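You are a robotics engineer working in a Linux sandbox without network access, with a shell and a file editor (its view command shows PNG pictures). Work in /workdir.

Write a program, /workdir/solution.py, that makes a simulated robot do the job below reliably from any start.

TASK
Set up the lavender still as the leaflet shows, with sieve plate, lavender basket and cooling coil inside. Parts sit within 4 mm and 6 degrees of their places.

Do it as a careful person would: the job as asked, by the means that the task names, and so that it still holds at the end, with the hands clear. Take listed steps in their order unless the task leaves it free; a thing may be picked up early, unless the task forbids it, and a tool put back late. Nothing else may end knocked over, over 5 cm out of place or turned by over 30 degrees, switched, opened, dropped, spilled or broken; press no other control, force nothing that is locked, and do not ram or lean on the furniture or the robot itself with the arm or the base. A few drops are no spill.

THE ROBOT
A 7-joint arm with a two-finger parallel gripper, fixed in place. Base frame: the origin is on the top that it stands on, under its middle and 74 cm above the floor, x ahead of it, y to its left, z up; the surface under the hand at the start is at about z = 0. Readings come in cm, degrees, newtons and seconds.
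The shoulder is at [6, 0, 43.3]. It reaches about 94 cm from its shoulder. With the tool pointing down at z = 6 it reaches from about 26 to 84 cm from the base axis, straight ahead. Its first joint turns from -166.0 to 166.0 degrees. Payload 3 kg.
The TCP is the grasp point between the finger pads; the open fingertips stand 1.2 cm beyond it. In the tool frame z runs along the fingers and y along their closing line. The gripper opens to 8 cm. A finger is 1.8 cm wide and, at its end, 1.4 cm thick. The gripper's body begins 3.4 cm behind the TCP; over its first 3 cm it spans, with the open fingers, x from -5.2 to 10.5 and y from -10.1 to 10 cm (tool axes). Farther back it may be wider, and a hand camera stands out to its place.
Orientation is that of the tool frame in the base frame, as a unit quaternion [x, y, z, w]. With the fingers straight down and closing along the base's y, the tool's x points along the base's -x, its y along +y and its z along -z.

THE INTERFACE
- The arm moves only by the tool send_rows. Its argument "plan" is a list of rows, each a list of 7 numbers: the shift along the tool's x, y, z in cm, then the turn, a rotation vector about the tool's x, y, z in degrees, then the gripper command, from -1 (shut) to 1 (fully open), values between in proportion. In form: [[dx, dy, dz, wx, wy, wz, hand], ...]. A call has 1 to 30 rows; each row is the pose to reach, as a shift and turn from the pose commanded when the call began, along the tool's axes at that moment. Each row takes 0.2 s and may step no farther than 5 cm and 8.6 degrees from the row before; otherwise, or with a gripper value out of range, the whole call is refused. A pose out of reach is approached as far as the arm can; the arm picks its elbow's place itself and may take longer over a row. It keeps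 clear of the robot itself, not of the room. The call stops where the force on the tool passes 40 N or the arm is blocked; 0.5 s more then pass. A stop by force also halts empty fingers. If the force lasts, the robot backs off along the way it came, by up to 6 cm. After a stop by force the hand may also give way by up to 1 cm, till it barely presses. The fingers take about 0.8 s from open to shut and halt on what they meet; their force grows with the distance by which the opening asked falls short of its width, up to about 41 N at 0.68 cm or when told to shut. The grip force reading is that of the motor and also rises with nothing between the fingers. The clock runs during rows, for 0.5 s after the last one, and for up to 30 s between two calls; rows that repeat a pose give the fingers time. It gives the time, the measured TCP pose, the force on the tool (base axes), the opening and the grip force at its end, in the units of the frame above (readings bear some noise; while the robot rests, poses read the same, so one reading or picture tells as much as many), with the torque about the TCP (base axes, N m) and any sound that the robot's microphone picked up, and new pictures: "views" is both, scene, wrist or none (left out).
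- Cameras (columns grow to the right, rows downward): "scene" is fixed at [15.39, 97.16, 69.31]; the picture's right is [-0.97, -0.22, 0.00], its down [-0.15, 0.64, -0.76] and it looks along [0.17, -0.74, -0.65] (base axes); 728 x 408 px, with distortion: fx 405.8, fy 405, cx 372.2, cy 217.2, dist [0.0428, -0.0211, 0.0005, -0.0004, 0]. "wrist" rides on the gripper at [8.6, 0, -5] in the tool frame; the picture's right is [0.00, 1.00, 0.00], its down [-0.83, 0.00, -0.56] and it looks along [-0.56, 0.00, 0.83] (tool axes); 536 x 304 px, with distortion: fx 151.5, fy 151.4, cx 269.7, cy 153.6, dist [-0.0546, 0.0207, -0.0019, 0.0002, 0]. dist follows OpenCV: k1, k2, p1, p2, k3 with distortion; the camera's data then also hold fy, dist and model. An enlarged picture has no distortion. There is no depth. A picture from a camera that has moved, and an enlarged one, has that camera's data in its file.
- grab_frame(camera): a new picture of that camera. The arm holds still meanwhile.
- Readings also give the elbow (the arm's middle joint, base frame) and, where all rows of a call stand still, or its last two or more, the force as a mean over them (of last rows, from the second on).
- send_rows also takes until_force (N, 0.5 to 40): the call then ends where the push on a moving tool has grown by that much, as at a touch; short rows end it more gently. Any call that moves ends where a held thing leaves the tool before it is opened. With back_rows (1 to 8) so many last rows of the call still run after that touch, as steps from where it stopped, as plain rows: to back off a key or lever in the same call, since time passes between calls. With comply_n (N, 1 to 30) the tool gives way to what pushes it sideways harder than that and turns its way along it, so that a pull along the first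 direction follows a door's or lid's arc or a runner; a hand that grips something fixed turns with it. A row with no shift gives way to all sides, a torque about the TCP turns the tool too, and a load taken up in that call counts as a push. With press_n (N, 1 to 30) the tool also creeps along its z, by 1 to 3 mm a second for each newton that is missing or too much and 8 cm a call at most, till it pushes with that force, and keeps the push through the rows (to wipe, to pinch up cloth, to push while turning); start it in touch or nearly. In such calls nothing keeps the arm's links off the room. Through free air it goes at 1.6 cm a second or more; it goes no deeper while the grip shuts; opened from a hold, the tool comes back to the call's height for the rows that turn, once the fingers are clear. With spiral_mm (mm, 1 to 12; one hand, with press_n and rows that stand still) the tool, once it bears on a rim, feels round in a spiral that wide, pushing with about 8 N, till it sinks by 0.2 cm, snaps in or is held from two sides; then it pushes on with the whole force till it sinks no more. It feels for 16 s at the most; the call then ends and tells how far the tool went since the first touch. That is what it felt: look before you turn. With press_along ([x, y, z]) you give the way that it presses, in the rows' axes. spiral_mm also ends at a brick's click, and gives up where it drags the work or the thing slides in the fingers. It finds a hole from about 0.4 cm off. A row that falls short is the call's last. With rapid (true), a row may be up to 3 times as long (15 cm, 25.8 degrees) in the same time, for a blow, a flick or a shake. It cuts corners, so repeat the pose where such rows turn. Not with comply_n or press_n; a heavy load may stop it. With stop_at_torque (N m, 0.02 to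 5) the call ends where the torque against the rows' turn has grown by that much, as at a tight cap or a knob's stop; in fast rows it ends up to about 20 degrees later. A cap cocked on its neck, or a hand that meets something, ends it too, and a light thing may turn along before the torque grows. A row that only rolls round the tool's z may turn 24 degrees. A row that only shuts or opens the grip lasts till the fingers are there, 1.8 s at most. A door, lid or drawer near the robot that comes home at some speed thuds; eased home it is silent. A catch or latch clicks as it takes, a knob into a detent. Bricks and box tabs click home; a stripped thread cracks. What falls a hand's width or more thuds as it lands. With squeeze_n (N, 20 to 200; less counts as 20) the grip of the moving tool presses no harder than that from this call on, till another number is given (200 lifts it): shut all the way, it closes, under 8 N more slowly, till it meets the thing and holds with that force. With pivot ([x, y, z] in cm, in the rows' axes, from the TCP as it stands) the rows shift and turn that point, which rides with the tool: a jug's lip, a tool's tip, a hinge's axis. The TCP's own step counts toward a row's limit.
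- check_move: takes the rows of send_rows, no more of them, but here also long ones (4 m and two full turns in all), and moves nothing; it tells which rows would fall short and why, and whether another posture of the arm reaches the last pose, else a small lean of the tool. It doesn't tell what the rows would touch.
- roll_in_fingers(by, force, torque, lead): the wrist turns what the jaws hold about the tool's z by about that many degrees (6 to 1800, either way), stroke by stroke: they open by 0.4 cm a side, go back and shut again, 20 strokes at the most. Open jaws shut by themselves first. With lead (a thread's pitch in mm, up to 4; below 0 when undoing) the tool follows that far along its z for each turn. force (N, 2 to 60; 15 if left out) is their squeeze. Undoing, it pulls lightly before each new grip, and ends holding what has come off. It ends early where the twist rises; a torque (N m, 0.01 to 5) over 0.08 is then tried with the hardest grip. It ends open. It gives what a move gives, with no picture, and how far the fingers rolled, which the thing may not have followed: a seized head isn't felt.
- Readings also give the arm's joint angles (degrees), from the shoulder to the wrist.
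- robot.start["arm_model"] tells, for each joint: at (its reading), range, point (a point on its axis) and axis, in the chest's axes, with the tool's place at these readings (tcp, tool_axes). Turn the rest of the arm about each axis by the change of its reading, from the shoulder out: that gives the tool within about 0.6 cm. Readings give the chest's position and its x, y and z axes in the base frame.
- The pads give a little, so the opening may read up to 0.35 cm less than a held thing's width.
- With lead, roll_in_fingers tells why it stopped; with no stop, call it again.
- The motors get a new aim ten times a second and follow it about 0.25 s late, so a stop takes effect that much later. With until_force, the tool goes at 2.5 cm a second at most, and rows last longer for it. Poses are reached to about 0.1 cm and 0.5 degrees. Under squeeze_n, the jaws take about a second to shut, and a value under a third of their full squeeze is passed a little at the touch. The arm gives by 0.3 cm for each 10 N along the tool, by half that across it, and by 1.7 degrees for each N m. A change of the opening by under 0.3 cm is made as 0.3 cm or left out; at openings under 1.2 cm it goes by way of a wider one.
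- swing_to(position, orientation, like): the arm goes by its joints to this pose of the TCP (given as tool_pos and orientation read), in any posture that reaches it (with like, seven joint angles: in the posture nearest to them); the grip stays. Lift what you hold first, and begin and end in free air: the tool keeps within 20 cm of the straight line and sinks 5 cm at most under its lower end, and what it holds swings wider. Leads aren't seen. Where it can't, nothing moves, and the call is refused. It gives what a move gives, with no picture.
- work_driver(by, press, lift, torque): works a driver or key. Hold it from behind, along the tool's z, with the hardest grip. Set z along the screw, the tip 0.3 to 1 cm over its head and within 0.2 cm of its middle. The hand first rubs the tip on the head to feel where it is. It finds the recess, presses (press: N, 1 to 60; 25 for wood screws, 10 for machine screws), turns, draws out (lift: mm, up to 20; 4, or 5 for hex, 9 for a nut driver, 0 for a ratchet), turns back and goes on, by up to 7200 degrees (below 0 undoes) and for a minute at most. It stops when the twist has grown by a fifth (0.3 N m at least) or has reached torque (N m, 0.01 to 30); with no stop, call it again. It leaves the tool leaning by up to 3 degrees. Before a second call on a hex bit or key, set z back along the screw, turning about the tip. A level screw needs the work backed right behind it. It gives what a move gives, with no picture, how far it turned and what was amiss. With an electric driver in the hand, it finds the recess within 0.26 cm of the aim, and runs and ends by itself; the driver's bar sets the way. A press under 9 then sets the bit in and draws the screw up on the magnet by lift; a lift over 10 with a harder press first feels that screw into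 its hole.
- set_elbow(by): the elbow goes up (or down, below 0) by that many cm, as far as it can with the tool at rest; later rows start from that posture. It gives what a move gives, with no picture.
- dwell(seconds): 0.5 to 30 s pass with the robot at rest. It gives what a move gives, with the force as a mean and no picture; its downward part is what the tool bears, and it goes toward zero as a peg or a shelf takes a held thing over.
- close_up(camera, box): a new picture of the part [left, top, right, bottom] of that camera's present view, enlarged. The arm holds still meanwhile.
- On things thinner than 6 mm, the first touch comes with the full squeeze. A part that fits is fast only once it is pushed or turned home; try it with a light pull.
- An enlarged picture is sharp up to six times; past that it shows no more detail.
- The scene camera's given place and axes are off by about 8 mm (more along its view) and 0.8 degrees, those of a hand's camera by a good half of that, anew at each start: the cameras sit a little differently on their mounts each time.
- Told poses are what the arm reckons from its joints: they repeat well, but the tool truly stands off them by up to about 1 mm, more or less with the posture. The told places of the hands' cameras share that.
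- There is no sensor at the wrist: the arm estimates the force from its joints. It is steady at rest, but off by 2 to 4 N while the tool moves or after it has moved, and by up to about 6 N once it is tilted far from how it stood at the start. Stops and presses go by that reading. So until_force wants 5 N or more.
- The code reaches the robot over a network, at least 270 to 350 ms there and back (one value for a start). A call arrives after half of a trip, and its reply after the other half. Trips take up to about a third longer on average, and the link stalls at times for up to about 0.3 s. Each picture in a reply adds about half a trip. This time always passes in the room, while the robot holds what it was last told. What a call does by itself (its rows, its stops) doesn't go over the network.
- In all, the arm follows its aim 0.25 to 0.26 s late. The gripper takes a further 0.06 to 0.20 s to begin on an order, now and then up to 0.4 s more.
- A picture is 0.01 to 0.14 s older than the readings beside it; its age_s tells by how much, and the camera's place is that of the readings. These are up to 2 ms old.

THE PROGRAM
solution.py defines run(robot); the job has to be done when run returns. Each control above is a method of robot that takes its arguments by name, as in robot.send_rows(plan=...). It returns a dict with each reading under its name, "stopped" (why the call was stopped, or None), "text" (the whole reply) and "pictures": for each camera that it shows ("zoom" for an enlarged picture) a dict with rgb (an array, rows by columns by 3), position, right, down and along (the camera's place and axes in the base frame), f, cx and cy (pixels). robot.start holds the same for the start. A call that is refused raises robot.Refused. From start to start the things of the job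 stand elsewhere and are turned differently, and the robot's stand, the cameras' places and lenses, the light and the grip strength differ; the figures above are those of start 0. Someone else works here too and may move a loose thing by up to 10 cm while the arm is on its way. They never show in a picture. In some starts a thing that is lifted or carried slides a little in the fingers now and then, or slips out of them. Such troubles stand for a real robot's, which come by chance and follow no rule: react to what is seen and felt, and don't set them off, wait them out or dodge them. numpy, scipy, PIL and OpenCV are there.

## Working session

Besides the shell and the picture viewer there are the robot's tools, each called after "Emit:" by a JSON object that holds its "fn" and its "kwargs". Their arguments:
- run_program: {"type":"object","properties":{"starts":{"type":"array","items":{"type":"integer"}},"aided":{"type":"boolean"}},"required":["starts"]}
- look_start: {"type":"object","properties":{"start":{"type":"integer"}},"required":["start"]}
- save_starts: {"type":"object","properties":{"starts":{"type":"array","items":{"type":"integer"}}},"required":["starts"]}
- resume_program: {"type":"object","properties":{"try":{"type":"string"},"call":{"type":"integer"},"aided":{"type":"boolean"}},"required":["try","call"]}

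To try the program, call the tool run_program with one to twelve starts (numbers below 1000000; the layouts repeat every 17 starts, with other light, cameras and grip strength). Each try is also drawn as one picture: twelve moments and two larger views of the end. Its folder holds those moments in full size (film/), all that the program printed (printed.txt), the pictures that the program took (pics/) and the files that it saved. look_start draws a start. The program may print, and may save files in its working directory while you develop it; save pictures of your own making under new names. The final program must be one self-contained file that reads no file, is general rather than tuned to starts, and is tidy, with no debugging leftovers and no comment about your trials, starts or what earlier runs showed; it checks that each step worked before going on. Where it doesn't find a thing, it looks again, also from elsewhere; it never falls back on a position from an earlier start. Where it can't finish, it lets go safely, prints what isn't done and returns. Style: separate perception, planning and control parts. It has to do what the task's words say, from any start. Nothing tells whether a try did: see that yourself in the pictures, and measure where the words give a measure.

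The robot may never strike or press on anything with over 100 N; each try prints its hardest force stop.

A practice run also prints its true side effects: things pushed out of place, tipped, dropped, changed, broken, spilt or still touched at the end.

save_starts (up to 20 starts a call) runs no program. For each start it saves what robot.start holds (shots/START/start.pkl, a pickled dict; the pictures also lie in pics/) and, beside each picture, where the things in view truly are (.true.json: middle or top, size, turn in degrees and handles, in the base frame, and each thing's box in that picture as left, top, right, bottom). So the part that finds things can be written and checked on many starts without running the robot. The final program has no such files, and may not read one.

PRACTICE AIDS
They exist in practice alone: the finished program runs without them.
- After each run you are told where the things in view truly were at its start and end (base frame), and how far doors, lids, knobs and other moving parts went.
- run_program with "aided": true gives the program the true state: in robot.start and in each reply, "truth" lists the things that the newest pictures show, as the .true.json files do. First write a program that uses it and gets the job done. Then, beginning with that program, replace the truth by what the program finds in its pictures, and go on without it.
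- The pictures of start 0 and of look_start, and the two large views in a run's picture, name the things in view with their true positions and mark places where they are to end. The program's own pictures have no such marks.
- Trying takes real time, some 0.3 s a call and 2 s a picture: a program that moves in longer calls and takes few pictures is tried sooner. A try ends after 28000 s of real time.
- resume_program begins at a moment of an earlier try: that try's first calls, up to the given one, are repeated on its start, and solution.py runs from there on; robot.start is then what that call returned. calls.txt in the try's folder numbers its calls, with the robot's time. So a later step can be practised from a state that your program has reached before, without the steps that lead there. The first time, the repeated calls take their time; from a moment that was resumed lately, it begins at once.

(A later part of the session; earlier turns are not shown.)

```bash
cd /workdir && cat src/k_job.py
```

```text
# ======================================================================
# Control: the job
# ======================================================================

class Assembler:
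    """Takes the parts one by one to their seats."""

    SQUEEZE = 45.0
    MOST_STEPS = 20

    def __init__(self, robot):
        self.scout = Scout(robot)
        self.arm, self.eyes, self.scene = self.scout.arm, self.scout.eyes, self.scout.scene
        self.grasp = self.intended = None  # how the part sits in the fingers, and how it was meant to
        self.aim = None  # the tool pose that the hand is making for
        self.origin = None  # the visit at which the held part was taken, and the tool's pose then
        self.parked = []
        self.way_out = []  # tool poses that lead back to free air

    def assemble(self):
        self.scout.survey()
        for _ in range(2 * len(PARTS)):
            if not self.scene.unseated():
                self.scout.inspect()
            if not self.scene.unseated():
                return
            part = self.scene.unseated()[0]
            try:
                self.install(part)
            except Trouble:
                self.let_go(part)
                raise

    def install(self, part):
        """Seat a part; after a mishap, look what has become of it and try anew, unless an earlier part needs seeing to."""
        lost, fallen, missed = part.pose is None, False, []
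        self.scout.failed.clear()
        for _ in range(self.MOST_STEPS):
            try:
                self.back_out()
                if lost and not self.scout.find(part):
                    break
                if fallen:
                    self.scout.inspect()
                lost = fallen = False
                if part not in self.scene.unseated()[:1]:
                    return
                self.step(part)
            except Trouble as trouble:
                print(f"{part.name}: {trouble}")
                lost = lost or isinstance(trouble, Lost)
                if isinstance(trouble, Slipped):
                    self.note_fall(part)
                    fallen = True
                elif self.aim is not None:
                    if isinstance(trouble, Blocked) or any(close(self.aim, aim, 1, 12) for aim in missed):
                        self.scout.failed.append(self.aim)
                    missed.append(self.aim)
                self.aim = None
        raise Trouble(f"the {part.name} " + ("is not to be seen" if part.pose is None else "could not be seated"))

    def step(self, part):
        """Do what comes next for a part: set it down, take it, or make room for the hand."""
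        if self.grasp is not None:
            self.place(part)
        elif plan := self.approach(part):
            self.pick(part, plan)
        else:
            self.nudge(part)

    def note_fall(self, part):
        """Expect a part that has left the fingers right below them."""
        part.pose, self.grasp = self.arm.tool @ inverse(self.grasp.tool), None
        seat = part.kind.spun(self.scene.seat_of(part), part.pose)
        drop = corners_of(part)[:, 2].min() - ground_under(part.middle, self.scene.things())
        part.pose = seat if math.dist(part.pose[:2, 3], seat[:2, 3]) < 2.5 else moved(part.pose, -UP * drop)

    def back_out(self):
        while self.way_out:
            if not close(self.arm.tool, self.way_out[0], 0.15, 1.0):
                self.arm.slide(self.way_out[0], touch=20.0)
            self.way_out.pop(0)

    def creep(self, target):
        """Slide to a tool pose, and stop at a touch."""
        if not close(self.arm.tool, target, 0.06, 0.5):
            reachable = close(self.arm.tool, target, 1.0, 3.0) or self.arm.can_slide(target)
            if not (reachable and self.arm.slide(target, touch=9.0)):
                raise Blocked("the hand's way is blocked")

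    # ---- picking ----

    def plan(self, part):
        """A plan that takes the part to its seat, or else to a place where it can be gripped better; or None."""
        planner, kind, depth = self.scout.planner(part), part.kind, self.scene.depth_of(part)
        goals = [Goal(self.scene.seat_of(part), kind.depth)]
        direct = planner.transfer(kind, part.pose, depth, goals)
        if direct is None and self.parked.count(part) > 1 and self.scout.failed:
            self.scout.failed.clear()
            return self.plan(part)
        if direct and (part in self.parked or not planner.regrasp_pays(kind, direct, goals)):
            return direct
        return planner.transfer(kind, part.pose, depth, self.parking(planner, part)) or direct

    def parking(self, planner, part):
        holes = [hole for hole in self.scene.holes_for(part.kind) if gap(hole, part.pose)[0] > 2]
        return planner.parking(part.kind, holes, part.pose, self.parked.count(part))

    def approach(self, part):
        """Bring the hand over the part, planning anew as long as things there are found to have moved."""
        for _ in range(4):
            plan, near = self.plan(part), self.scene.loose_near(part, 25.0)
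            if plan is None:
                return None
            before = {thing: thing.pose for thing in [part, *near]}
            self.aim = plan.pick.pose @ plan.grasp.tool
            self.arm.open(min(self.arm.asked, plan.pick.opening))
            self.scout.travel(plan.pick.joints)
            self.arm.open(plan.pick.opening)
            wide = self.eyes.tile()
            self.scene.refresh([wide], near)
            if self.scene.refit([self.eyes.on(corners_of(part), 2.0)], part) < PLAUSIBLE:
                if not self.scene.follow([wide], part):
                    raise Lost("it is not where it was")
            elif all(thing.kind.alike(thing.pose, pose, 0.7, 6) for thing, pose in before.items()):
                return plan
        raise Trouble("things keep moving")

    def nudge(self, part):
        """Make sure that a part which cannot be taken lies as it seems to; if so, push it to a roomier place."""
        arm, seemed = self.arm, part.pose
        if not self.scout.verify(part, seemed):
            raise Lost("it is not where it was")
        if part.seated or not part.kind.alike(seemed, part.pose, 0.7, 6):
            return
        push = self.scout.planner(part).nudge(part.kind, part.pose)
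        if push is None:
            self.scout.failed.clear()
            raise Trouble("there is no way to get at it")
        self.aim, seen = push.tool, part.pose
        self.scout.travel(push.joints)
        self.scene.refresh([self.eyes.tile()], [part, *self.scene.loose_near(part, 25.0)])
        if not part.kind.alike(seen, part.pose, 0.7, 6):
            raise Trouble("it has moved")
        arm.open(0.0)
        self.way_out = [moved(push.tool, push.above)]
        self.creep(push.tool)
        arm.slide(moved(push.tool, push.way), 2.0, 9.0)
        part.pose = between(part.pose, push.outcome, gap(arm.tool, push.tool)[0] / np.linalg.norm(push.way))
        self.way_out = [moved(arm.tool, offset - unit(push.way)) for offset in (0, push.above)]
        raise Lost("it had to be pushed to where the hand has room")

    def pick(self, part, plan):
        grasp, visit, route = plan.grasp, plan.pick, plan.pick.route

        def spot(offset):
            return moved(part.kind.spun(part.pose, visit.pose) @ grasp.tool, offset)

        self.way_out = [spot(route.empty)]
        self.creep(spot(route.mouth))
        seen, views = part.pose, [self.eyes.on(corners_of(part))]
        if self.scene.search(views, part).share_in_view(part.kind, seen) > 0.5:
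            if self.scene.refit(views, part) < FAINT or not part.kind.alike(seen, part.pose, 0.7, 6):
                raise Trouble("it is not under the hand")
        self.way_out = [spot(route.mouth), spot(route.empty)]
        self.creep(spot(route.mouth))
        self.creep(spot(0))
        self.intended = grasp
        self.draw_out(grasp, visit, spot(0))

    def draw_out(self, grasp, visit, tool):
        """Grip the part between the fingers, and take it from this tool pose to free air."""
        if not self.arm.grip(grasp.width, self.SQUEEZE):
            self.arm.open(visit.opening)
            raise Lost("the fingers did not get hold of it")
        self.grasp, self.origin = grasp, (visit, tool)
        self.way_out = [moved(tool, visit.route.mouth), moved(tool, visit.route.loaded)]
        self.back_out()

    # ---- placing ----

    def observe(self, part, supports=(), expected=0.4):
        """Measure how the part sits in the fingers, and where the things are that it is to stand on.

        Tells whether the first of those things is seen."""
        scene, tool = self.scene, self.arm.tool
        part.pose = tool @ inverse(self.grasp.tool)
        mouths = [corners[corners[:, 2] > corners[:, 2].max() - 3] for corners in map(corners_of, supports)
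                  if np.ptp(corners[:, :2], axis=0).max() < 20]
        if supports:
            mouths.append(apply(scene.seat_of(part), part.kind.body.corners))
        views = [self.eyes.on(np.concatenate([corners_of(part), *mouths]))]
        find = scene.search(views, part).in_hand(part.kind, part.pose, tool, expected)
        if find.score < min(expected, PLAUSIBLE):
            wide = scene.search([self.eyes.tile()], part).swung(part.kind, part.pose, tool)
            find = simplest_of([find, wide], 0.7)
        part.pose = find.pose
        self.grasp = self.grasp._replace(tool=inverse(part.pose) @ tool)
        return all([scene.touch_up(views, thing) for thing in supports][:1])

    def place(self, part):
        """Set the held part in its seat; where the grasp is not fit for that, put it down to take it anew."""
        regripped = abs(self.arm.opening - self.grasp.width) > 0.45
        if regripped:
            self.grasp = self.grasp._replace(width=self.arm.opening + 0.1)
        self.observe(part, expected=1.0 if regripped else 0.4)
        goals = [Goal(self.scene.seat_of(part), part.kind.depth)]
        visit = self.scout.planner(part).placing(part.kind, goals, self.grasp_for_planning())
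        if visit is None:
            self.park(part)
            if lean_of(part.pose) > 8:
                raise Lost("it had to be put down tilted, and may have settled otherwise")
            return
        self.insert(part, visit, self.scene.supports(part))
        self.leave(part, visit)
        if not self.scene.sits([self.eyes.on(corners_of(part), 2.0)], part):
            raise Lost("it is not clearly seen in its seat")

    def park(self, part):
        planner = self.scout.planner(part)
        visit = planner.placing(part.kind, self.parking(planner, part), self.grasp_for_planning())
        if visit is None:
            self.put_back(part)
            raise Lost("there was no place to put it but where it came from")
        self.insert(part, visit, [])
        self.leave(part, visit)
        self.parked.append(part)

    def put_back(self, part):
        """Set the part down where it was taken; that grip is not to be tried again."""
        arm, (visit, tool) = self.arm, self.origin
        if not close(arm.tool, moved(tool, visit.route.loaded), 3, 10):
            self.scout.travel(visit.joints, part, load_of(part.kind, self.grasp))
        for offset in (visit.route.loaded, visit.route.mouth, -UP):
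            if not arm.slide(moved(tool, offset), touch=8.0):
                break
        part.pose = arm.tool @ inverse(self.grasp.tool)
        self.scout.failed.append(tool)
        self.leave(part, visit)

    def grasp_for_planning(self):
        """The grasp as it was meant, unless it has come out otherwise by more than the plans allow for."""
        same = self.grasp.width == self.intended.width and close(self.grasp.tool, self.intended.tool, 0.35, 4)
        return self.intended if same else self.grasp

    def insert(self, part, visit, supports):
        """Carry the part to its goal, line it up at the mouth and lower it."""
        arm, scene, route = self.arm, self.scene, visit.route

        def spot(offset):
            goal = scene.seat_of(part) if supports else visit.pose
            return moved(part.kind.spun(goal, visit.pose) @ self.grasp.tool, offset)

        self.aim = visit.pose @ self.grasp_for_planning().tool
        self.scout.travel(visit.joints, part, load_of(part.kind, self.grasp))
        planned = spot(0)
        if not self.observe(part, supports):
            scene.refresh([self.eyes.tile()], [scene.stand])
        if not close(planned, spot(0), 0.8, 6):
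            raise Trouble("it has moved in the fingers, or its seat has")
        self.way_out = [spot(route.loaded)]
        self.creep(spot(route.loaded))
        self.creep(spot(route.mouth))
        self.way_out = [spot(route.mouth), spot(route.loaded)]
        for height in [visit.depth + 0.7] + [1.2] * (visit.depth > 3):
            for _ in range(3):
                self.creep(spot(UP * height))
                self.observe(part, supports, 0.0)
                if close(arm.tool, spot(UP * height), 0.12, 1.5):
                    break
        self.lower(part, spot, visit.depth)

    def lower(self, part, spot, depth):
        """Lower the part till it bears on something; if that is the rim of its seat, feel for the way in."""

        def shortfall():
            self.observe(part, expected=0.0)
            return self.arm.tool[2, 3] - spot(0)[2, 3]

        if self.arm.slide(spot(-UP * (1.2 if depth else 2.5)), 0.8, 8.0):
            raise Blocked("nothing is felt under it")
        short, leeway = shortfall(), min(depth / 2, 0.7) or 0.7
        if short > leeway and depth:
            self.arm.feel_in(14.0)
            short = shortfall()
        if short > leeway:
            raise Trouble(f"it stopped {short:.1f} cm short of its place")

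    def leave(self, part, visit):
        """Let go and draw back. A part that comes along with the fingers is taken down and gripped anew."""
        arm, route, grasp, down = self.arm, visit.route, self.grasp, self.arm.tool
        self.grasp, self.way_out = None, [moved(down, route.mouth), moved(down, route.empty)]
        arm.release(visit.opening, grasp.width)
        arm.slide(self.way_out[0], touch=20.0)
        along = arm.tool @ inverse(grasp.tool)
        search = self.scene.search([self.eyes.on(apply(along, part.kind.body.corners), 3.0)], part)
        stayed, came = (search.fitted(part.kind, pose, SLID, arm.tool).score for pose in (part.pose, along))
        if came > max(PLAUSIBLE, 2 * stayed):
            arm.slide(down, touch=8.0)
            self.draw_out(grasp, visit, down)
            raise Trouble("it came along with the fingers")
        self.back_out()

    # ---- ending ----

    def let_go(self, part):
        """Put down what is held, and take the hand away."""
        with contextlib.suppress(Trouble):
            self.back_out()
            if self.grasp is not None:
                self.scout.failed.clear()
                self.park(part)
        with contextlib.suppress(Trouble):
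            if self.arm.held_width is not None:
                self.way_out.insert(0, self.arm.tool)
                self.arm.slide(moved(self.arm.tool, -UP * self.arm.tool[2, 3]), touch=8.0)
                self.arm.open(min(self.arm.opening + 1.2, FULL_OPENING))
            self.back_out()
            self.arm.slide(moved(self.arm.tool, UP * 6.0))


def run(robot):
    assembler = Assembler(robot)
    try:
        assembler.assemble()
    except (Trouble, robot.Refused) as trouble:
        print(f"Stopped: {trouble}.")
    undone = [part.name for part in assembler.scene.unseated()]
    print(f"Not in place: {', '.join(undone)}." if undone else "The still is set up.")
```

```bash
cd /workdir && cat src/f_find.py src/e_fit.py
```

```text
# ======================================================================
# Perception: finding things in pictures
# ======================================================================

Find = namedtuple("Find", "score kind pose")
FAINT, PLAUSIBLE, CONVINCING = 0.15, 0.3, 0.5
SECTOR = 130.0  # the work lies within this angle of straight ahead

# How far a pose may be off, along and about x, y and z.
RESTING = np.array([0.5, 0.5, 0.003, 0.02, 0.02, 6.0])
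LYING = np.array([0.5, 0.5, 0.1, 3.0, 3.0, 6.0])
SEATED = np.array([0.2, 0.2, 0.003, 0.05, 0.05, 2.0])
FIXED = np.full(6, 1e-4)
SLID = np.array([0.4, 0.15, 0.4, 0.01, 0.01, 0.01])
SWUNG = np.array([0.4, 0.15, 0.4, 0.01, 8.0, 0.01])
HELD = np.array([0.4, 0.15, 0.4, 3.0, 8.0, 3.0])
SPUN = np.array([0.01, 0.01, 0.01, 0.01, 0.01, 3.0])
LOOSE = np.array([0.5, 0.5, 0.4, 6.0, 6.0, 6.0])


def telling(kind):
    """The rating at which a hunt has found a thing. Marks on the table are easily taken for a pale one."""
    return 0.33 if set(kind.colours) <= {STEEL, WHITE} else 0.22


def middle_of(find):
    return apply(find.pose, find.kind.body.middle)


def slack_at_rest(pose):
    return RESTING if abs(pose[2, 2]) > 0.999 else LYING


def patches(body, eye, count=11):
    """Points on a body as seen from `eye` and their materials; then points on rays that just miss it."""
    axes = swing(UP, body.middle - eye)
    seen = (body.corners - eye) @ axes
    flat = seen[:, :2] / np.maximum(seen[:, 2:], 0.5)
    spread = np.linspace(-0.5, 0.5, count)
    grid = np.stack(np.meshgrid(spread, spread), axis=-1).reshape(-1, 2)
    grid = (flat.min(axis=0) + flat.max(axis=0)) / 2 + 1.35 * np.ptp(flat, axis=0) * grid
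    rays = np.column_stack([grid, np.ones(len(grid))]) @ axes.T
    reach, materials = body.cast(eye, rays)
    hit = np.isfinite(reach)
    beside = cv2.dilate(hit.reshape(count, count).astype(np.uint8), np.ones((3, 3))).ravel().astype(bool) & ~hit
    around = eye + rays[beside] * np.linalg.norm(body.middle - eye)
    return eye + rays[hit] * reach[hit, None], materials[hit], around


def screens_before(view, point, reach, screens):
    """The hand, and those of the (body, pose) pairs that may hide some of the ball round a point."""
    lens = view.camera[:3, 3]
    found = [(view.hand, view.tool)]
    for body, pose in screens:
        middle = apply(pose, body.middle)
        share = np.clip((middle - lens) @ (point - lens) / np.sum((point - lens) ** 2), 0, 1)
        if np.linalg.norm(lens + share * (point - lens) - middle) < body.reach + share * reach:
            found.append((body, pose))
    return found


def overlap(a, b):
    """Whether two finds or things claim the same piece of the table."""
    small, large = sorted((ConvexHull(apply(x.pose, x.kind.body.corners)[:, :2]) for x in (a, b)), key=lambda h: h.volume)
    grid = np.stack(np.meshgrid(*np.linspace(small.min_bound, small.max_bound, 25).T, [1.0]), axis=-1).reshape(-1, 3)
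    own, other = (np.all(grid @ hull.equations.T < 0, axis=1) for hull in (small, large))
    return np.sum(own & other) > 0.25 * np.sum(own)


def needle_in(view, pose, height):
    """The heading, in its own frame, of the red needle on a part's top; None if the view does not show it."""
    line = np.arange(-1.3, 1.31, 0.04)
    grid = np.stack(np.meshgrid(line, line, [height]), axis=-1)[:, :, 0]
    inside = np.hypot(grid[..., 0], grid[..., 1]) < 1.3
    colours, spots = view.sample(view.pixels(apply(pose, grid)))[inside], grid[inside][:, :2]
    redness = (colours[:, 0] - colours[:, 1:].mean(axis=1)) / (colours.mean(axis=1) + 1)
    redness -= np.median(redness)
    if redness.max() < 0.06 or unit(apply(inverse(pose), view.camera[:3, 3]) - UP * height)[2] < 0.2:
        return None
    weights = np.maximum(redness - redness.max() / 3, 0)
    middle = np.average(spots, axis=0, weights=weights)
    spreads, axes = np.linalg.eigh(np.cov(spots.T, aweights=weights, ddof=0))
    along = axes[:, 1] @ middle
    if spreads[0] < 0.1 ** 2 and 0.17 ** 2 < spreads[1] < 0.35 ** 2 and 0.35 < abs(along) < 0.8:
        return heading(axes[:, 1] * along)
    return None


def dial_turned(kind, pose, views):
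    """The pose turned so that the needle lies as the sharpest view shows it."""
    for view in sorted(views, key=lambda view: -view.scale_at(pose[:3, 3])):
        needle = needle_in(view, pose, kind.body.bounds[1][2])
        if needle is not None:
            return pose @ turn(z=needle - kind.dial)
    return pose


def cube(half, step, axes):
    """Offsets `step` apart that reach `half` along those of x, y and z that are marked in `axes`."""
    line = np.arange(-half, half + step, step)
    return np.stack(np.meshgrid(*[line if wanted else [0.0] for wanted in axes]), axis=-1).reshape(-1, 3)


def ground_under(point, things):
    """The height of the table or of the board under a point."""
    for thing in things:
        if thing.kind in (STAND, PARTS_BOARD):
            board = thing.kind.body.shapes[0]
            if np.all(np.abs(apply(inverse(thing.pose @ board.at), point)[:2]) < board.half[:2]):
                return BOARD_TOP
    return 0.0


class Search:
    """Looks for things in a set of views, among the things that are known; `support` rates their outlines."""

    def __init__(self, views, known, support=support_of):
        self.views, self.known, self.support = views, known, support
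        self.screens = [(PLINTH, np.eye(4))] + [(t.kind.body, t.pose) for t in known if t.kind is not WALL]

    def masks(self):
        return {view: view.uncovered([(view.hand, view.tool), *self.screens]) for view in self.views}

    def best_views(self, point, reach, count):
        """The views that show the most of the ball round a point."""
        probes = point + reach * np.array([(0, 0, 0), *map(level, range(0, 360, 60))])
        rated = []
        for view in self.views:
            if view.shows(point, reach):
                column, row = np.clip(view.pixels(probes), 0, view.size - 1).astype(int).T
                rated.append((np.mean(self.masks[view][row, column]) * view.scale_at(point) ** 0.5, view))
        return [view for share, view in sorted(rated, key=lambda entry: -entry[0])[:count] if share > 0]

    def promise(self, kind, spot, half):
        """How much of the kind's colours and of clear edges shows round a spot, up to 1."""
        shares = []
        for view in self.best_views(spot, half, 2):
            (x, y), scale = view.pixels(spot).astype(int), view.scale_at(spot)
            span, size = int(scale * (half + kind.body.reach / 3)), scale * np.sort(np.ptp(kind.body.bounds, axis=0))
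            window = np.s_[max(y - span, 0):max(y + span, 0), max(x - span, 0):max(x + span, 0)]
            mask = self.masks[view][window]
            coloured = np.sum(np.max([view.likeness[m][window] for m in kind.colours], axis=0) * mask > 128)
            edged = np.sum((view.tensor[0][window] + view.tensor[2][window]) * mask > 25 ** 2)
            shares.append(min(coloured / (0.25 * size[1] * size[2]), edged / (8 * size[2]), 1))
        return np.mean(shares) if shares else 0.0

    def scores(self, kind, pose, views, offsets, step):
        """How well the kind matches at the pose when shifted by each of the offsets, which are `step` apart."""
        sums, counts = np.zeros((3, len(offsets))), np.zeros((3, len(offsets)))
        for view in views:
            relative, mask = inverse(view.camera) @ pose, self.masks[view]
            eye = inverse(relative)[:3, 3]
            points, tangents = kind.body.edges(eye, kind.body.reach / 5)
            along = view.project(apply(relative, points + 0.01 * tangents)) - view.project(apply(relative, points))
            direction = np.arctan2(along[:, 0], -along[:, 1]) / np.pi * EDGE_DIRECTIONS
            surface, materials, around = patches(kind.body, eye)
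            slack = int(0.5 * step * view.scale_at(apply(pose, kind.body.middle)))
            groups = ((points, view.edges_within(slack), direction.round().astype(int) % EDGE_DIRECTIONS),
                      (surface, view.likeness, materials), (around, view.likeness, np.full(len(around), TABLE)))
            shifts = (offsets @ view.camera[:3, :3]).astype(np.float32)
            for k, (spots, layers, layer) in enumerate(groups):
                x, y, z = apply(relative, spots).astype(np.float32).T[:, :, None] + shifts.T[:, None]
                z = view.f / np.maximum(z, 1)
                column = np.clip(x * z + np.float32(view.centre[0] + 0.5), 0, view.size[0] - 1).astype(np.int32)
                row = np.clip(y * z + np.float32(view.centre[1] + 0.5), 0, view.size[1] - 1).astype(np.int32)
                index = row * view.size[0] + column
                seen = mask.take(index)
                sums[k] += np.sum(layers.take(index + layer[:, None] * mask.size) * seen, axis=0) / max(len(spots), 1)
                counts[k] += np.sum(seen, axis=0) / max(len(spots), 1)
        edges, surface, around = sums / 255 / (counts + 0.15)
        return edges * surface * (0.5 + 0.5 * around)

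    def best_near(self, kind, poses, half, view_count):
        """The best match when the kind is slid up to `half` from these poses, which share their middle."""
        step = np.clip(kind.body.reach / 14, 0.3, 1.5)
        offsets = cube(half, step, (1, 1, 0))
        views = self.best_views(apply(poses[0], kind.body.middle), max(half, kind.body.reach / 2), view_count)
        return self.best_shifts(kind, poses, views, offsets, step)[0]

    def vacant(self, find):
        """Whether a thing can be there: parts may lie on the boards, and nothing is behind the wall."""
        for thing in self.known:
            if thing.kind is WALL:
                if apply(inverse(thing.pose), middle_of(find))[1] > WALL.body.middle[1] + 2:
                    return False
            elif not (find.kind.on and thing.kind in (STAND, PARTS_BOARD)) and overlap(find, thing):
                return False
        corners = apply(find.pose, find.kind.body.corners)
        return not find.kind.on or abs(corners[:, 2].min() - ground_under(corners.mean(axis=0), self.known)) < 1

    def intrudes(self, find):
        """Whether the find lies well within a known thing, or is just where another loose part is."""
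        points = apply(find.pose, find.kind.points)
        return any(np.mean(thing.kind.bulk.distance(apply(inverse(thing.pose), points)) < -0.2) > 0.25
                   or thing.kind.on and not thing.seated and math.dist(thing.middle, middle_of(find)) < 2
                   for thing in self.known)

    def cells(self, kind, centre, radius):
        """The middles of the squares round a point in which the kind may be, and half their size."""
        half = max(5.0, 0.6 * kind.body.reach)
        count = math.ceil((radius - half) / 2 / half)
        line = np.arange(-count, count + 1) * 2 * half
        spots = [np.add(centre, (x, y, 0)) for x in line for y in line if math.hypot(x, y) < radius + half / 2]
        return [spot for spot in spots if abs(heading(spot)) < SECTOR
                and self.promise(kind, spot + UP * min(kind.body.middle[2], 4), half) > 0.35], half

    def facing_robot(self, kind, radius):
        """The best match for each heading in which a big thing turns its front to the robot."""
        (spots, half), found = self.cells(kind, (0, 0, 0), radius), []
        for pose in kind.attitudes(0, 8):
            rough = [self.best_near(kind, [moved(pose, spot)], half, 2) for spot in spots if spot @ pose[:3, 1] > half]
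            for find in [find for find in ranked(rough) if inverse(find.pose)[1, 3] < -25 and self.vacant(find)][:1]:
                found.append(self.fitted(kind, find.pose, RESTING * 3))
        return ranked([self.fitted(kind, find.pose, RESTING * 3) for find in ranked(found)[:4]])

    def candidates(self, kind, tilts, centre=(0, 0, 0), radius=88.0, count=3):
        """The best matches within `radius` of a point, fitted to the edges and rated."""
        spots, half = self.cells(kind, centre, radius)
        stride = 120 if kind.period == 120 else 30
        rough = [self.best_near(kind, [moved(pose, spot) for pose in kind.attitudes(tilt, stride)], half, 2)
                 for tilt in tilts for spot in spots]
        found, seen = [], []
        for find in ranked(rough):
            middle = middle_of(find)
            if len(found) < count and all(np.linalg.norm(middle - other) > half / 2 for other in seen) and self.vacant(find):
                seen.append(middle)
                turns = np.arange(-stride / 2, stride / 2 + 1, min(7.5, stride / 2))
                turns = [*turns, *(turns + 180 if stride == 30 else [])]
                pose = self.best_near(kind, headed(kind, find.pose, turns), half / 2, 3).pose
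                found.append(self.fitted(kind, pose, slack_at_rest(pose) * max(1, kind.body.reach / 8)))
        return ranked(found)

    def share_in_view(self, kind, pose):
        """The largest share of a thing that one of the views shows unhidden."""
        points, shares = apply(pose, kind.body.surface(kind.body.reach / 3)), [0.0]
        for view in self.views:
            screens = screens_before(view, apply(pose, kind.body.middle), kind.body.reach, self.screens)
            shares.append(np.mean([view.shows(point) for point in points] & unhidden(points, view.camera[:3, 3], screens)))
        return max(shares)

    def again(self, kind, pose, slack):
        """The best fit at or close to a pose."""
        find = self.fitted(kind, pose, slack)
        if find.score < CONVINCING:
            rough = self.best_near(kind, headed(kind, pose, (-12, -6, 0, 6, 12)), 1.5, 3)
            find = simplest_of([find, self.fitted(kind, rough.pose, slack)], 0.9)
        return find

    def either_end(self, find):
        """The find or the same thing end for end, going by the edges and by how the colours fill the outlines."""
        kind, middle = find.kind, frame(find.kind.body.middle)
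        if 180 not in kind.rests:
            return find
        rival = self.again(kind, find.pose @ middle @ turn(x=180) @ inverse(middle), slack_at_rest(find.pose))
        own, other = self.filling(find), self.filling(rival)
        bonus = 5 * (other.sum() - own.sum()) / (len(own) + 1)
        return rival if rival.score + min(bonus, rival.score / 3) > find.score else find

    def filling(self, find):
        """For pixels within a find's outline, how much more they look like it than like the table."""
        back, agreement = inverse(find.pose), [np.zeros(0)]
        for view in self.views:
            if view.shows(middle_of(find), find.kind.body.reach):
                pixels = np.argwhere(self.masks[view][::2, ::2])[:, ::-1] * 2
                reach, materials = find.kind.body.cast(apply(back, view.camera[:3, 3]), view.rays(pixels) @ back[:3, :3].T)
                column, row = pixels[np.isfinite(reach)].T
                likeness = view.likeness[:, row, column] / 255
                agreement.append(likeness[materials[np.isfinite(reach)], np.arange(len(row))] - likeness[TABLE])
< truncated lines 270-296 >
...lugs fit."""
        rough = best_of([self.fitted(find.kind, find.pose @ turn(z=a), FIXED) for a in sorted(range(-21, 22, 3), key=abs)])
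        return self.fitted(find.kind, rough.pose, SPUN, rough.pose)

    def swung(self, kind, pose, tool):
        """The best fit of a held part that may have slid far between the fingers and swung about their closing line."""
        poses = [tool @ turn(y=pitch) @ inverse(tool) @ pose for pitch in range(-104, 105, 8)]
        rough = self.best_shifts(kind, poses, self.views, cube(2.1, 0.3, (1, 0, 1)) @ tool[:3, :3].T, 0.5)
        best = best_of([self.fitted(kind, find.pose, SWUNG, tool) for find in rough[:4]])
        return simplest_of([best, self.fitted(kind, best.pose, HELD, tool)], 0.87)

    def fitted(self, kind, pose, slack, about=None):
        """The pose fitted to the edges, with a rating of how well edges and colours agree with it.

        `slack` holds along and about the axes of the frame `about`, or of the base frame at the thing's middle."""
        body, middle = kind.body, apply(pose, kind.body.middle)
        reads_dial, about = kind.dial is not None and about is None, frame(middle) if about is None else about
        sights = [(view, screens_before(view, middle, body.reach, self.screens))
                  for view in self.views if view.shows(middle, body.reach / 2)]
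        if not sights:
            return Find(0.0, kind, pose)

        def trial(values):
            return about @ nudged(np.eye(4), values) @ inverse(about) @ pose

        def sightings(values):
            return [(view, view.camera, body, trial(values), screens) for view, screens in sights]

        reach = 1.3 * max(slack[:3]) * max(view.scale_at(middle) for view, _ in sights)
        values, outlines = fit_edges(sightings, slack, [span for span in (12, 8, 5) if span < reach + 3] + [3, 2])
        found = dial_turned(kind, trial(values), [view for view, _ in sights]) if reads_dial else trial(values)
        return Find(self.support(outlines) * colour_match(sightings(values)), kind, found)


def headed(kind, pose, turns):
    """The pose turned about the upright through its middle by each of these angles, where that would show."""
    shows = not kind.round or abs(pose[2, 2]) < 0.99
    return [nudged(pose, (0, 0, 0, 0, 0, a), kind.body.middle) for a in (turns if shows else [0])]


def ranked(finds):
    return sorted(finds, key=lambda find: -find.score)


def best_of(finds):
    return max(finds, key=lambda find: find.score)


def simplest_of(finds, share):
    """The first of the finds that has this share of the best rating."""
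    return next(find for find in finds if find.score >= share * best_of(finds).score)


def colour_match(sightings):
    """The share of the visible surface that has the colour of its material."""
    total, count = 0.0, 5
    for view, camera, body, pose, screens in sightings:
        points, materials, _ = patches(body, apply(inverse(pose), camera[:3, 3]), 19)
        points = apply(pose, points)
        keep = unhidden(points, camera[:3, 3], screens) & view.within(view.pixels(points))
        column, row = view.pixels(points[keep]).round().astype(int).T
        total, count = total + np.sum(view.likeness[materials[keep], row, column] / 255), count + np.sum(keep)
    return total / count
# ======================================================================
# Perception: fitting shapes to the edges in pictures
# ======================================================================

EDGE_CONTRAST = 22.0
EDGE_DIRECTIONS = 8
TABLE_GREY = 175.0

# The ranges of hue, saturation and brightness in which the materials show, once the table is a neutral grey.
ANY_HUE = (-99, 999)
COLOURS = {
    TABLE: (ANY_HUE, (-1, 0.12), (0.35, 0.9)), COPPER: ((-8, 30), (0.35, 2), (0.08, 2)),
    BRASS: ((24, 55), (0.22, 2), (0.2, 2)), STEEL: (ANY_HUE, (-1, 0.16), (0.3, 2)),
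    WHITE: (ANY_HUE, (-1, 0.12), (0.4, 2)), IRON: (ANY_HUE, (-1, 0.4), (-1, 0.46)),
    PURPLE: ((243, 280), (0.12, 2), (0.15, 2)), BLUE: ((212, 236), (0.35, 2), (0.15, 2)),
    WOOD: ((28, 45), (0.15, 0.6), (0.5, 2)), CLAY: ((12, 23), (0.4, 0.68), (0.2, 2)),
    GLASS: ((8, 27), (0.35, 2), (0.12, 0.6)), PRINT: (ANY_HUE, (-1, 0.1), (0.72, 2)),
}


class View:
    """An undistorted picture. `optics` holds the colour balance and the error of the camera's mount."""

    def __init__(self, picture, optics, tool, opening):
        self.rgb, self.optics = np.asarray(picture["rgb"]), optics
        u, _, v = np.linalg.svd(np.array([picture["right"], picture["down"], picture["along"]], float).T)
        self.told = frame(picture["position"], u @ v)
        self.f, self.centre = float(picture["f"]), np.array([picture["cx"], picture["cy"]], float)
        self.size = np.array(self.rgb.shape[1::-1])
        self.tool, self.hand = tool, Body(*fingers_at(round(opening, 1)).shapes, PALM.shapes[0])
        self.widened = {}

    @property
    def camera(self):
        return self.told @ self.optics.mount

    def image(self):
        return cv2.GaussianBlur((self.rgb * self.optics.gain).astype(np.float32), (0, 0), 0.8)

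    def tensor(self):
        """How strongly the colour changes along x and y: the sums xx, xy and yy."""
        dx, dy = (cv2.Sobel(self.image, cv2.CV_32F, *order) / 4 for order in ((1, 0), (0, 1)))
        scale = (0.5 + self.image.mean(axis=2) / 255) ** 2
        return [np.sum(a * b, axis=2) / scale for a, b in ((dx, dx), (dx, dy), (dy, dy))]

    def likeness(self):
        """For each material, how much each pixel looks like it."""
        hue, saturation, brightness = cv2.split(cv2.cvtColor(self.image / 255, cv2.COLOR_RGB2HSV))
        channels = (((hue + 40) % 360 - 40, 5), (saturation, 0.07), (brightness, 0.1))
        layers = np.ones((len(COLOURS),) + hue.shape, np.float32)
        for material, ranges in COLOURS.items():
            for (channel, soft), (low, high) in zip(channels, ranges):
                layers[material] *= np.clip(1 + np.minimum(channel - low, high - channel) / soft, 0, 1)
        busy = (self.tensor[0] + self.tensor[2] > EDGE_CONTRAST ** 2).astype(np.float32)
        layers[PRINT] = np.prod([np.minimum(3 * cv2.blur(x, (31, 31)), 1) for x in (layers[PRINT], busy)], axis=0)
        return (layers * 255).astype(np.uint8)

    def edges(self):
        """For each direction, how clearly each pixel lies on an edge of that direction."""
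        xx, xy, yy = self.tensor
        across = [np.sqrt(np.abs(xx * c * c + 2 * xy * c * s + yy * s * s))
                  for c, s, _ in map(level, np.arange(EDGE_DIRECTIONS) * 180 / EDGE_DIRECTIONS)]
        excess = [np.maximum(g - across[k - EDGE_DIRECTIONS // 2], 0) for k, g in enumerate(across)]
        return [(255 * g / (g + EDGE_CONTRAST)).astype(np.uint8) for g in excess]

    def edges_within(self, slack):
        """The same for edges that lie within `slack` pixels. The latest few results are kept."""
        if slack not in self.widened:
            disc = cv2.getStructuringElement(cv2.MORPH_ELLIPSE, (2 * slack + 1,) * 2)
            self.widened = dict(list(self.widened.items())[-1:])
            self.widened[slack] = np.array([cv2.dilate(layer, disc) for layer in self.edges])
        return self.widened[slack]

    def uncovered(self, screens):
        """A mask of the pixels, within the border, that the (body, pose) pairs cover with boards at most."""
        mask = np.zeros(self.rgb.shape[:2], np.uint8)
        mask[1:-1, 1:-1] = 1
        for body, pose in screens:
            for shape in body.shapes:
                seen = apply(inverse(self.camera) @ pose @ shape.at, shape.corners)
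                if seen[:, 2].min() > 0.5 and WOOD not in shape.materials:
                    cv2.fillConvexPoly(mask, cv2.convexHull(self.project(seen).round().astype(np.int32)), 0)
        return mask

    def project(self, seen):
        """Pixels of points that are given in the camera's frame."""
        return self.f * seen[..., :2] / np.maximum(seen[..., 2:], 0.1) + self.centre

    def pixels(self, points):
        return self.project(apply(inverse(self.camera), points))

    def scale_at(self, point):
        """Pixels to a centimetre."""
        return self.f / np.linalg.norm(self.camera[:3, 3] - point)

    def within(self, pixels, border=0):
        return np.all((pixels >= border) & (pixels <= self.size - 1 - border), axis=-1)

    def rays(self, pixels):
        flat = (np.asarray(pixels, float) - self.centre) / self.f
        return np.concatenate([flat, np.ones(flat.shape[:-1] + (1,))], axis=-1) @ self.camera[:3, :3].T

    def sample(self, pixels):
        """Interpolated colours at a two-dimensional array of pixels."""
        return cv2.remap(self.image, pixels.astype(np.float32), None, cv2.INTER_LINEAR, borderMode=cv2.BORDER_REPLICATE)

    def shows(self, point, reach=0.0):
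        """Whether the picture takes in some of the ball round this point."""
        seen = apply(inverse(self.camera), point)
        return seen[2] > 1 and bool(self.within(self.project(seen), -self.f * reach / seen[2]))


def unhidden(points, lens, screens):
    """Which of the points none of the (body, pose) pairs hides from the lens."""
    clear = np.ones(len(points), bool)
    for body, pose in screens:
        own, eye = apply(inverse(pose), points[clear]), apply(inverse(pose), lens)
        clear[clear] = body.cast(own + 0.03 * unit(eye - own), eye - own)[0] > 1
    return clear


class Outline:
    """The edges that a body would show in a view; `screens` are (body, pose) pairs that may hide them."""

    def __init__(self, view, camera, body, pose, screens=(), spacing=4.0):
        self.view = view
        eye = apply(inverse(pose), camera[:3, 3])
        step = spacing * max(np.linalg.norm(eye - body.middle) - body.reach / 3, 3.0) / view.f
        points, tangents = body.edges(eye, step)
        relative = inverse(camera) @ pose
        seen = apply(relative, points)
        keep = np.flatnonzero((seen[:, 2] > 1) & view.within(view.project(seen), 3))
        keep = keep[unhidden(apply(pose, points[keep]), camera[:3, 3], screens)]
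        self.points, self.whole = points[keep], len(points)
        self.pixels = view.project(seen[keep])
        along = view.project(apply(relative, self.points + 0.01 * tangents[keep])) - self.pixels
        self.normals = unit(along)[:, ::-1] * [1, -1]

    def profiles(self, span):
        """The strength of the picture's edges across the outline, from -span to span pixels."""
        across = np.arange(-span - 1, span + 2)[None, :, None] * self.normals[:, None]
        along = self.normals[:, None, ::-1] * [1.5, -1.5]
        strip = sum(self.view.sample(self.pixels[:, None] + across + k * along) for k in (-1, 0, 1)) / 3
        change = np.linalg.norm(strip[:, 2:] - strip[:, :-2], axis=2)
        return change / (0.5 + strip[:, 1:-1].mean(axis=2) / 255)

    def match(self, span):
        """Find the picture's edge beside each point; sets `offsets`, `targets` and `weights`."""
        self.offsets, self.weights = np.zeros(len(self.points)), np.zeros(len(self.points))
        if len(self.points):
            strength = self.profiles(span + 1)
            left, mid, right = strength[:, :-2], strength[:, 1:-1], strength[:, 2:]
            steps = np.arange(-span, span + 1)
            merit = np.where((mid >= left) & (mid > right), mid / (mid + EDGE_CONTRAST), 0)
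            best = np.arange(len(mid)), np.argmax(merit * np.exp(-(steps / (1.2 * span)) ** 2), axis=1)
            curve = np.minimum(left[best] - 2 * mid[best] + right[best], -1e-6)
            self.offsets = steps[best[1]] + np.clip(0.5 * (left[best] - right[best]) / curve, -0.5, 0.5)
            self.weights = np.clip(2 * merit[best] - 0.3, 0, 1)
        self.targets = self.pixels + self.offsets[:, None] * self.normals
        return self

    def misses(self, relative):
        """How far the points lie from their edges if the body stands at `relative` to the camera."""
        return np.sum((self.view.project(apply(relative, self.points)) - self.targets) * self.normals, axis=1)

    def support(self, tolerance=1.3):
        """For each point, how well an edge of the picture bears it out."""
        return np.minimum(self.weights * 2, 1) * (np.abs(self.offsets) < tolerance)


def fit_edges(sightings, slack, spans=(10, 6, 4, 3, 2), spacing=4.0):
    """Adjust parameters, which start at zero, until outlines lie on their pictures' edges.

    `sightings(parameters)` lists (view, camera pose, body, body pose, screens); `slack` tells how far
    each parameter is expected to be off. Gives the parameters and the last outlines."""
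    slack = np.asarray(slack, float)
    values = np.zeros(len(slack))

    def outlines_at(span):
        return [Outline(*sighting, spacing=spacing).match(span) for sighting in sightings(values)]

    for span in spans:
        outlines = outlines_at(span)

        def misses(trial):
            return np.concatenate([o.misses(inverse(s[1]) @ s[3]) for o, s in zip(outlines, sightings(trial))])

        miss = misses(values)
        slopes = np.stack([(misses(values + step) - miss) / 1e-3 for step in np.eye(len(slack)) * 1e-3], axis=1)
        trust = np.concatenate([o.weights for o in outlines]) / 4
        change = np.zeros(len(slack))
        for scale in np.geomspace(span, max(span / 5, 0.5), 6):
            weights = trust / (1 + ((miss + slopes @ change) / scale) ** 2) ** 2
            normal = slopes.T @ (slopes * weights[:, None]) + np.diag(slack ** -2)
            change = -np.linalg.solve(normal, slopes.T @ (weights * miss) + values / slack ** 2)
        values = values + change
    return values, outlines_at(2)


def nudged(pose, values, about=(0, 0, 0)):
    """The pose shifted and turned, along the outer axes, about one of its own points."""
    pivot = apply(pose, about)
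    return frame(pivot + values[:3], rotation_of(values[3:6])) @ frame(-pivot) @ pose


def support_of(outlines):
    """The share of the outlines that the pictures bear out; it is less where little of the body is in view."""
    support = np.concatenate([o.support() for o in outlines])
    return float(support.sum() / (len(support) + 0.2 * max(o.whole for o in outlines) + 1))


def all_round_support(outlines):
    """The same for clear edges alone, in the direction that has the least. A mere line on the table gives little."""
    total = 0.0
    for outline in outlines:
        across = (outline.normals @ np.array([level(a)[:2] for a in range(0, 180, 15)]).T) ** 2
        clear = outline.weights ** 2 * (outline.support() > 0)
        total += len(clear) * np.min(clear @ across / (across.sum(axis=0) + 0.5))
    return float(total / (sum(len(o.points) for o in outlines) + 0.2 * max(o.whole for o in outlines) + 1))
```

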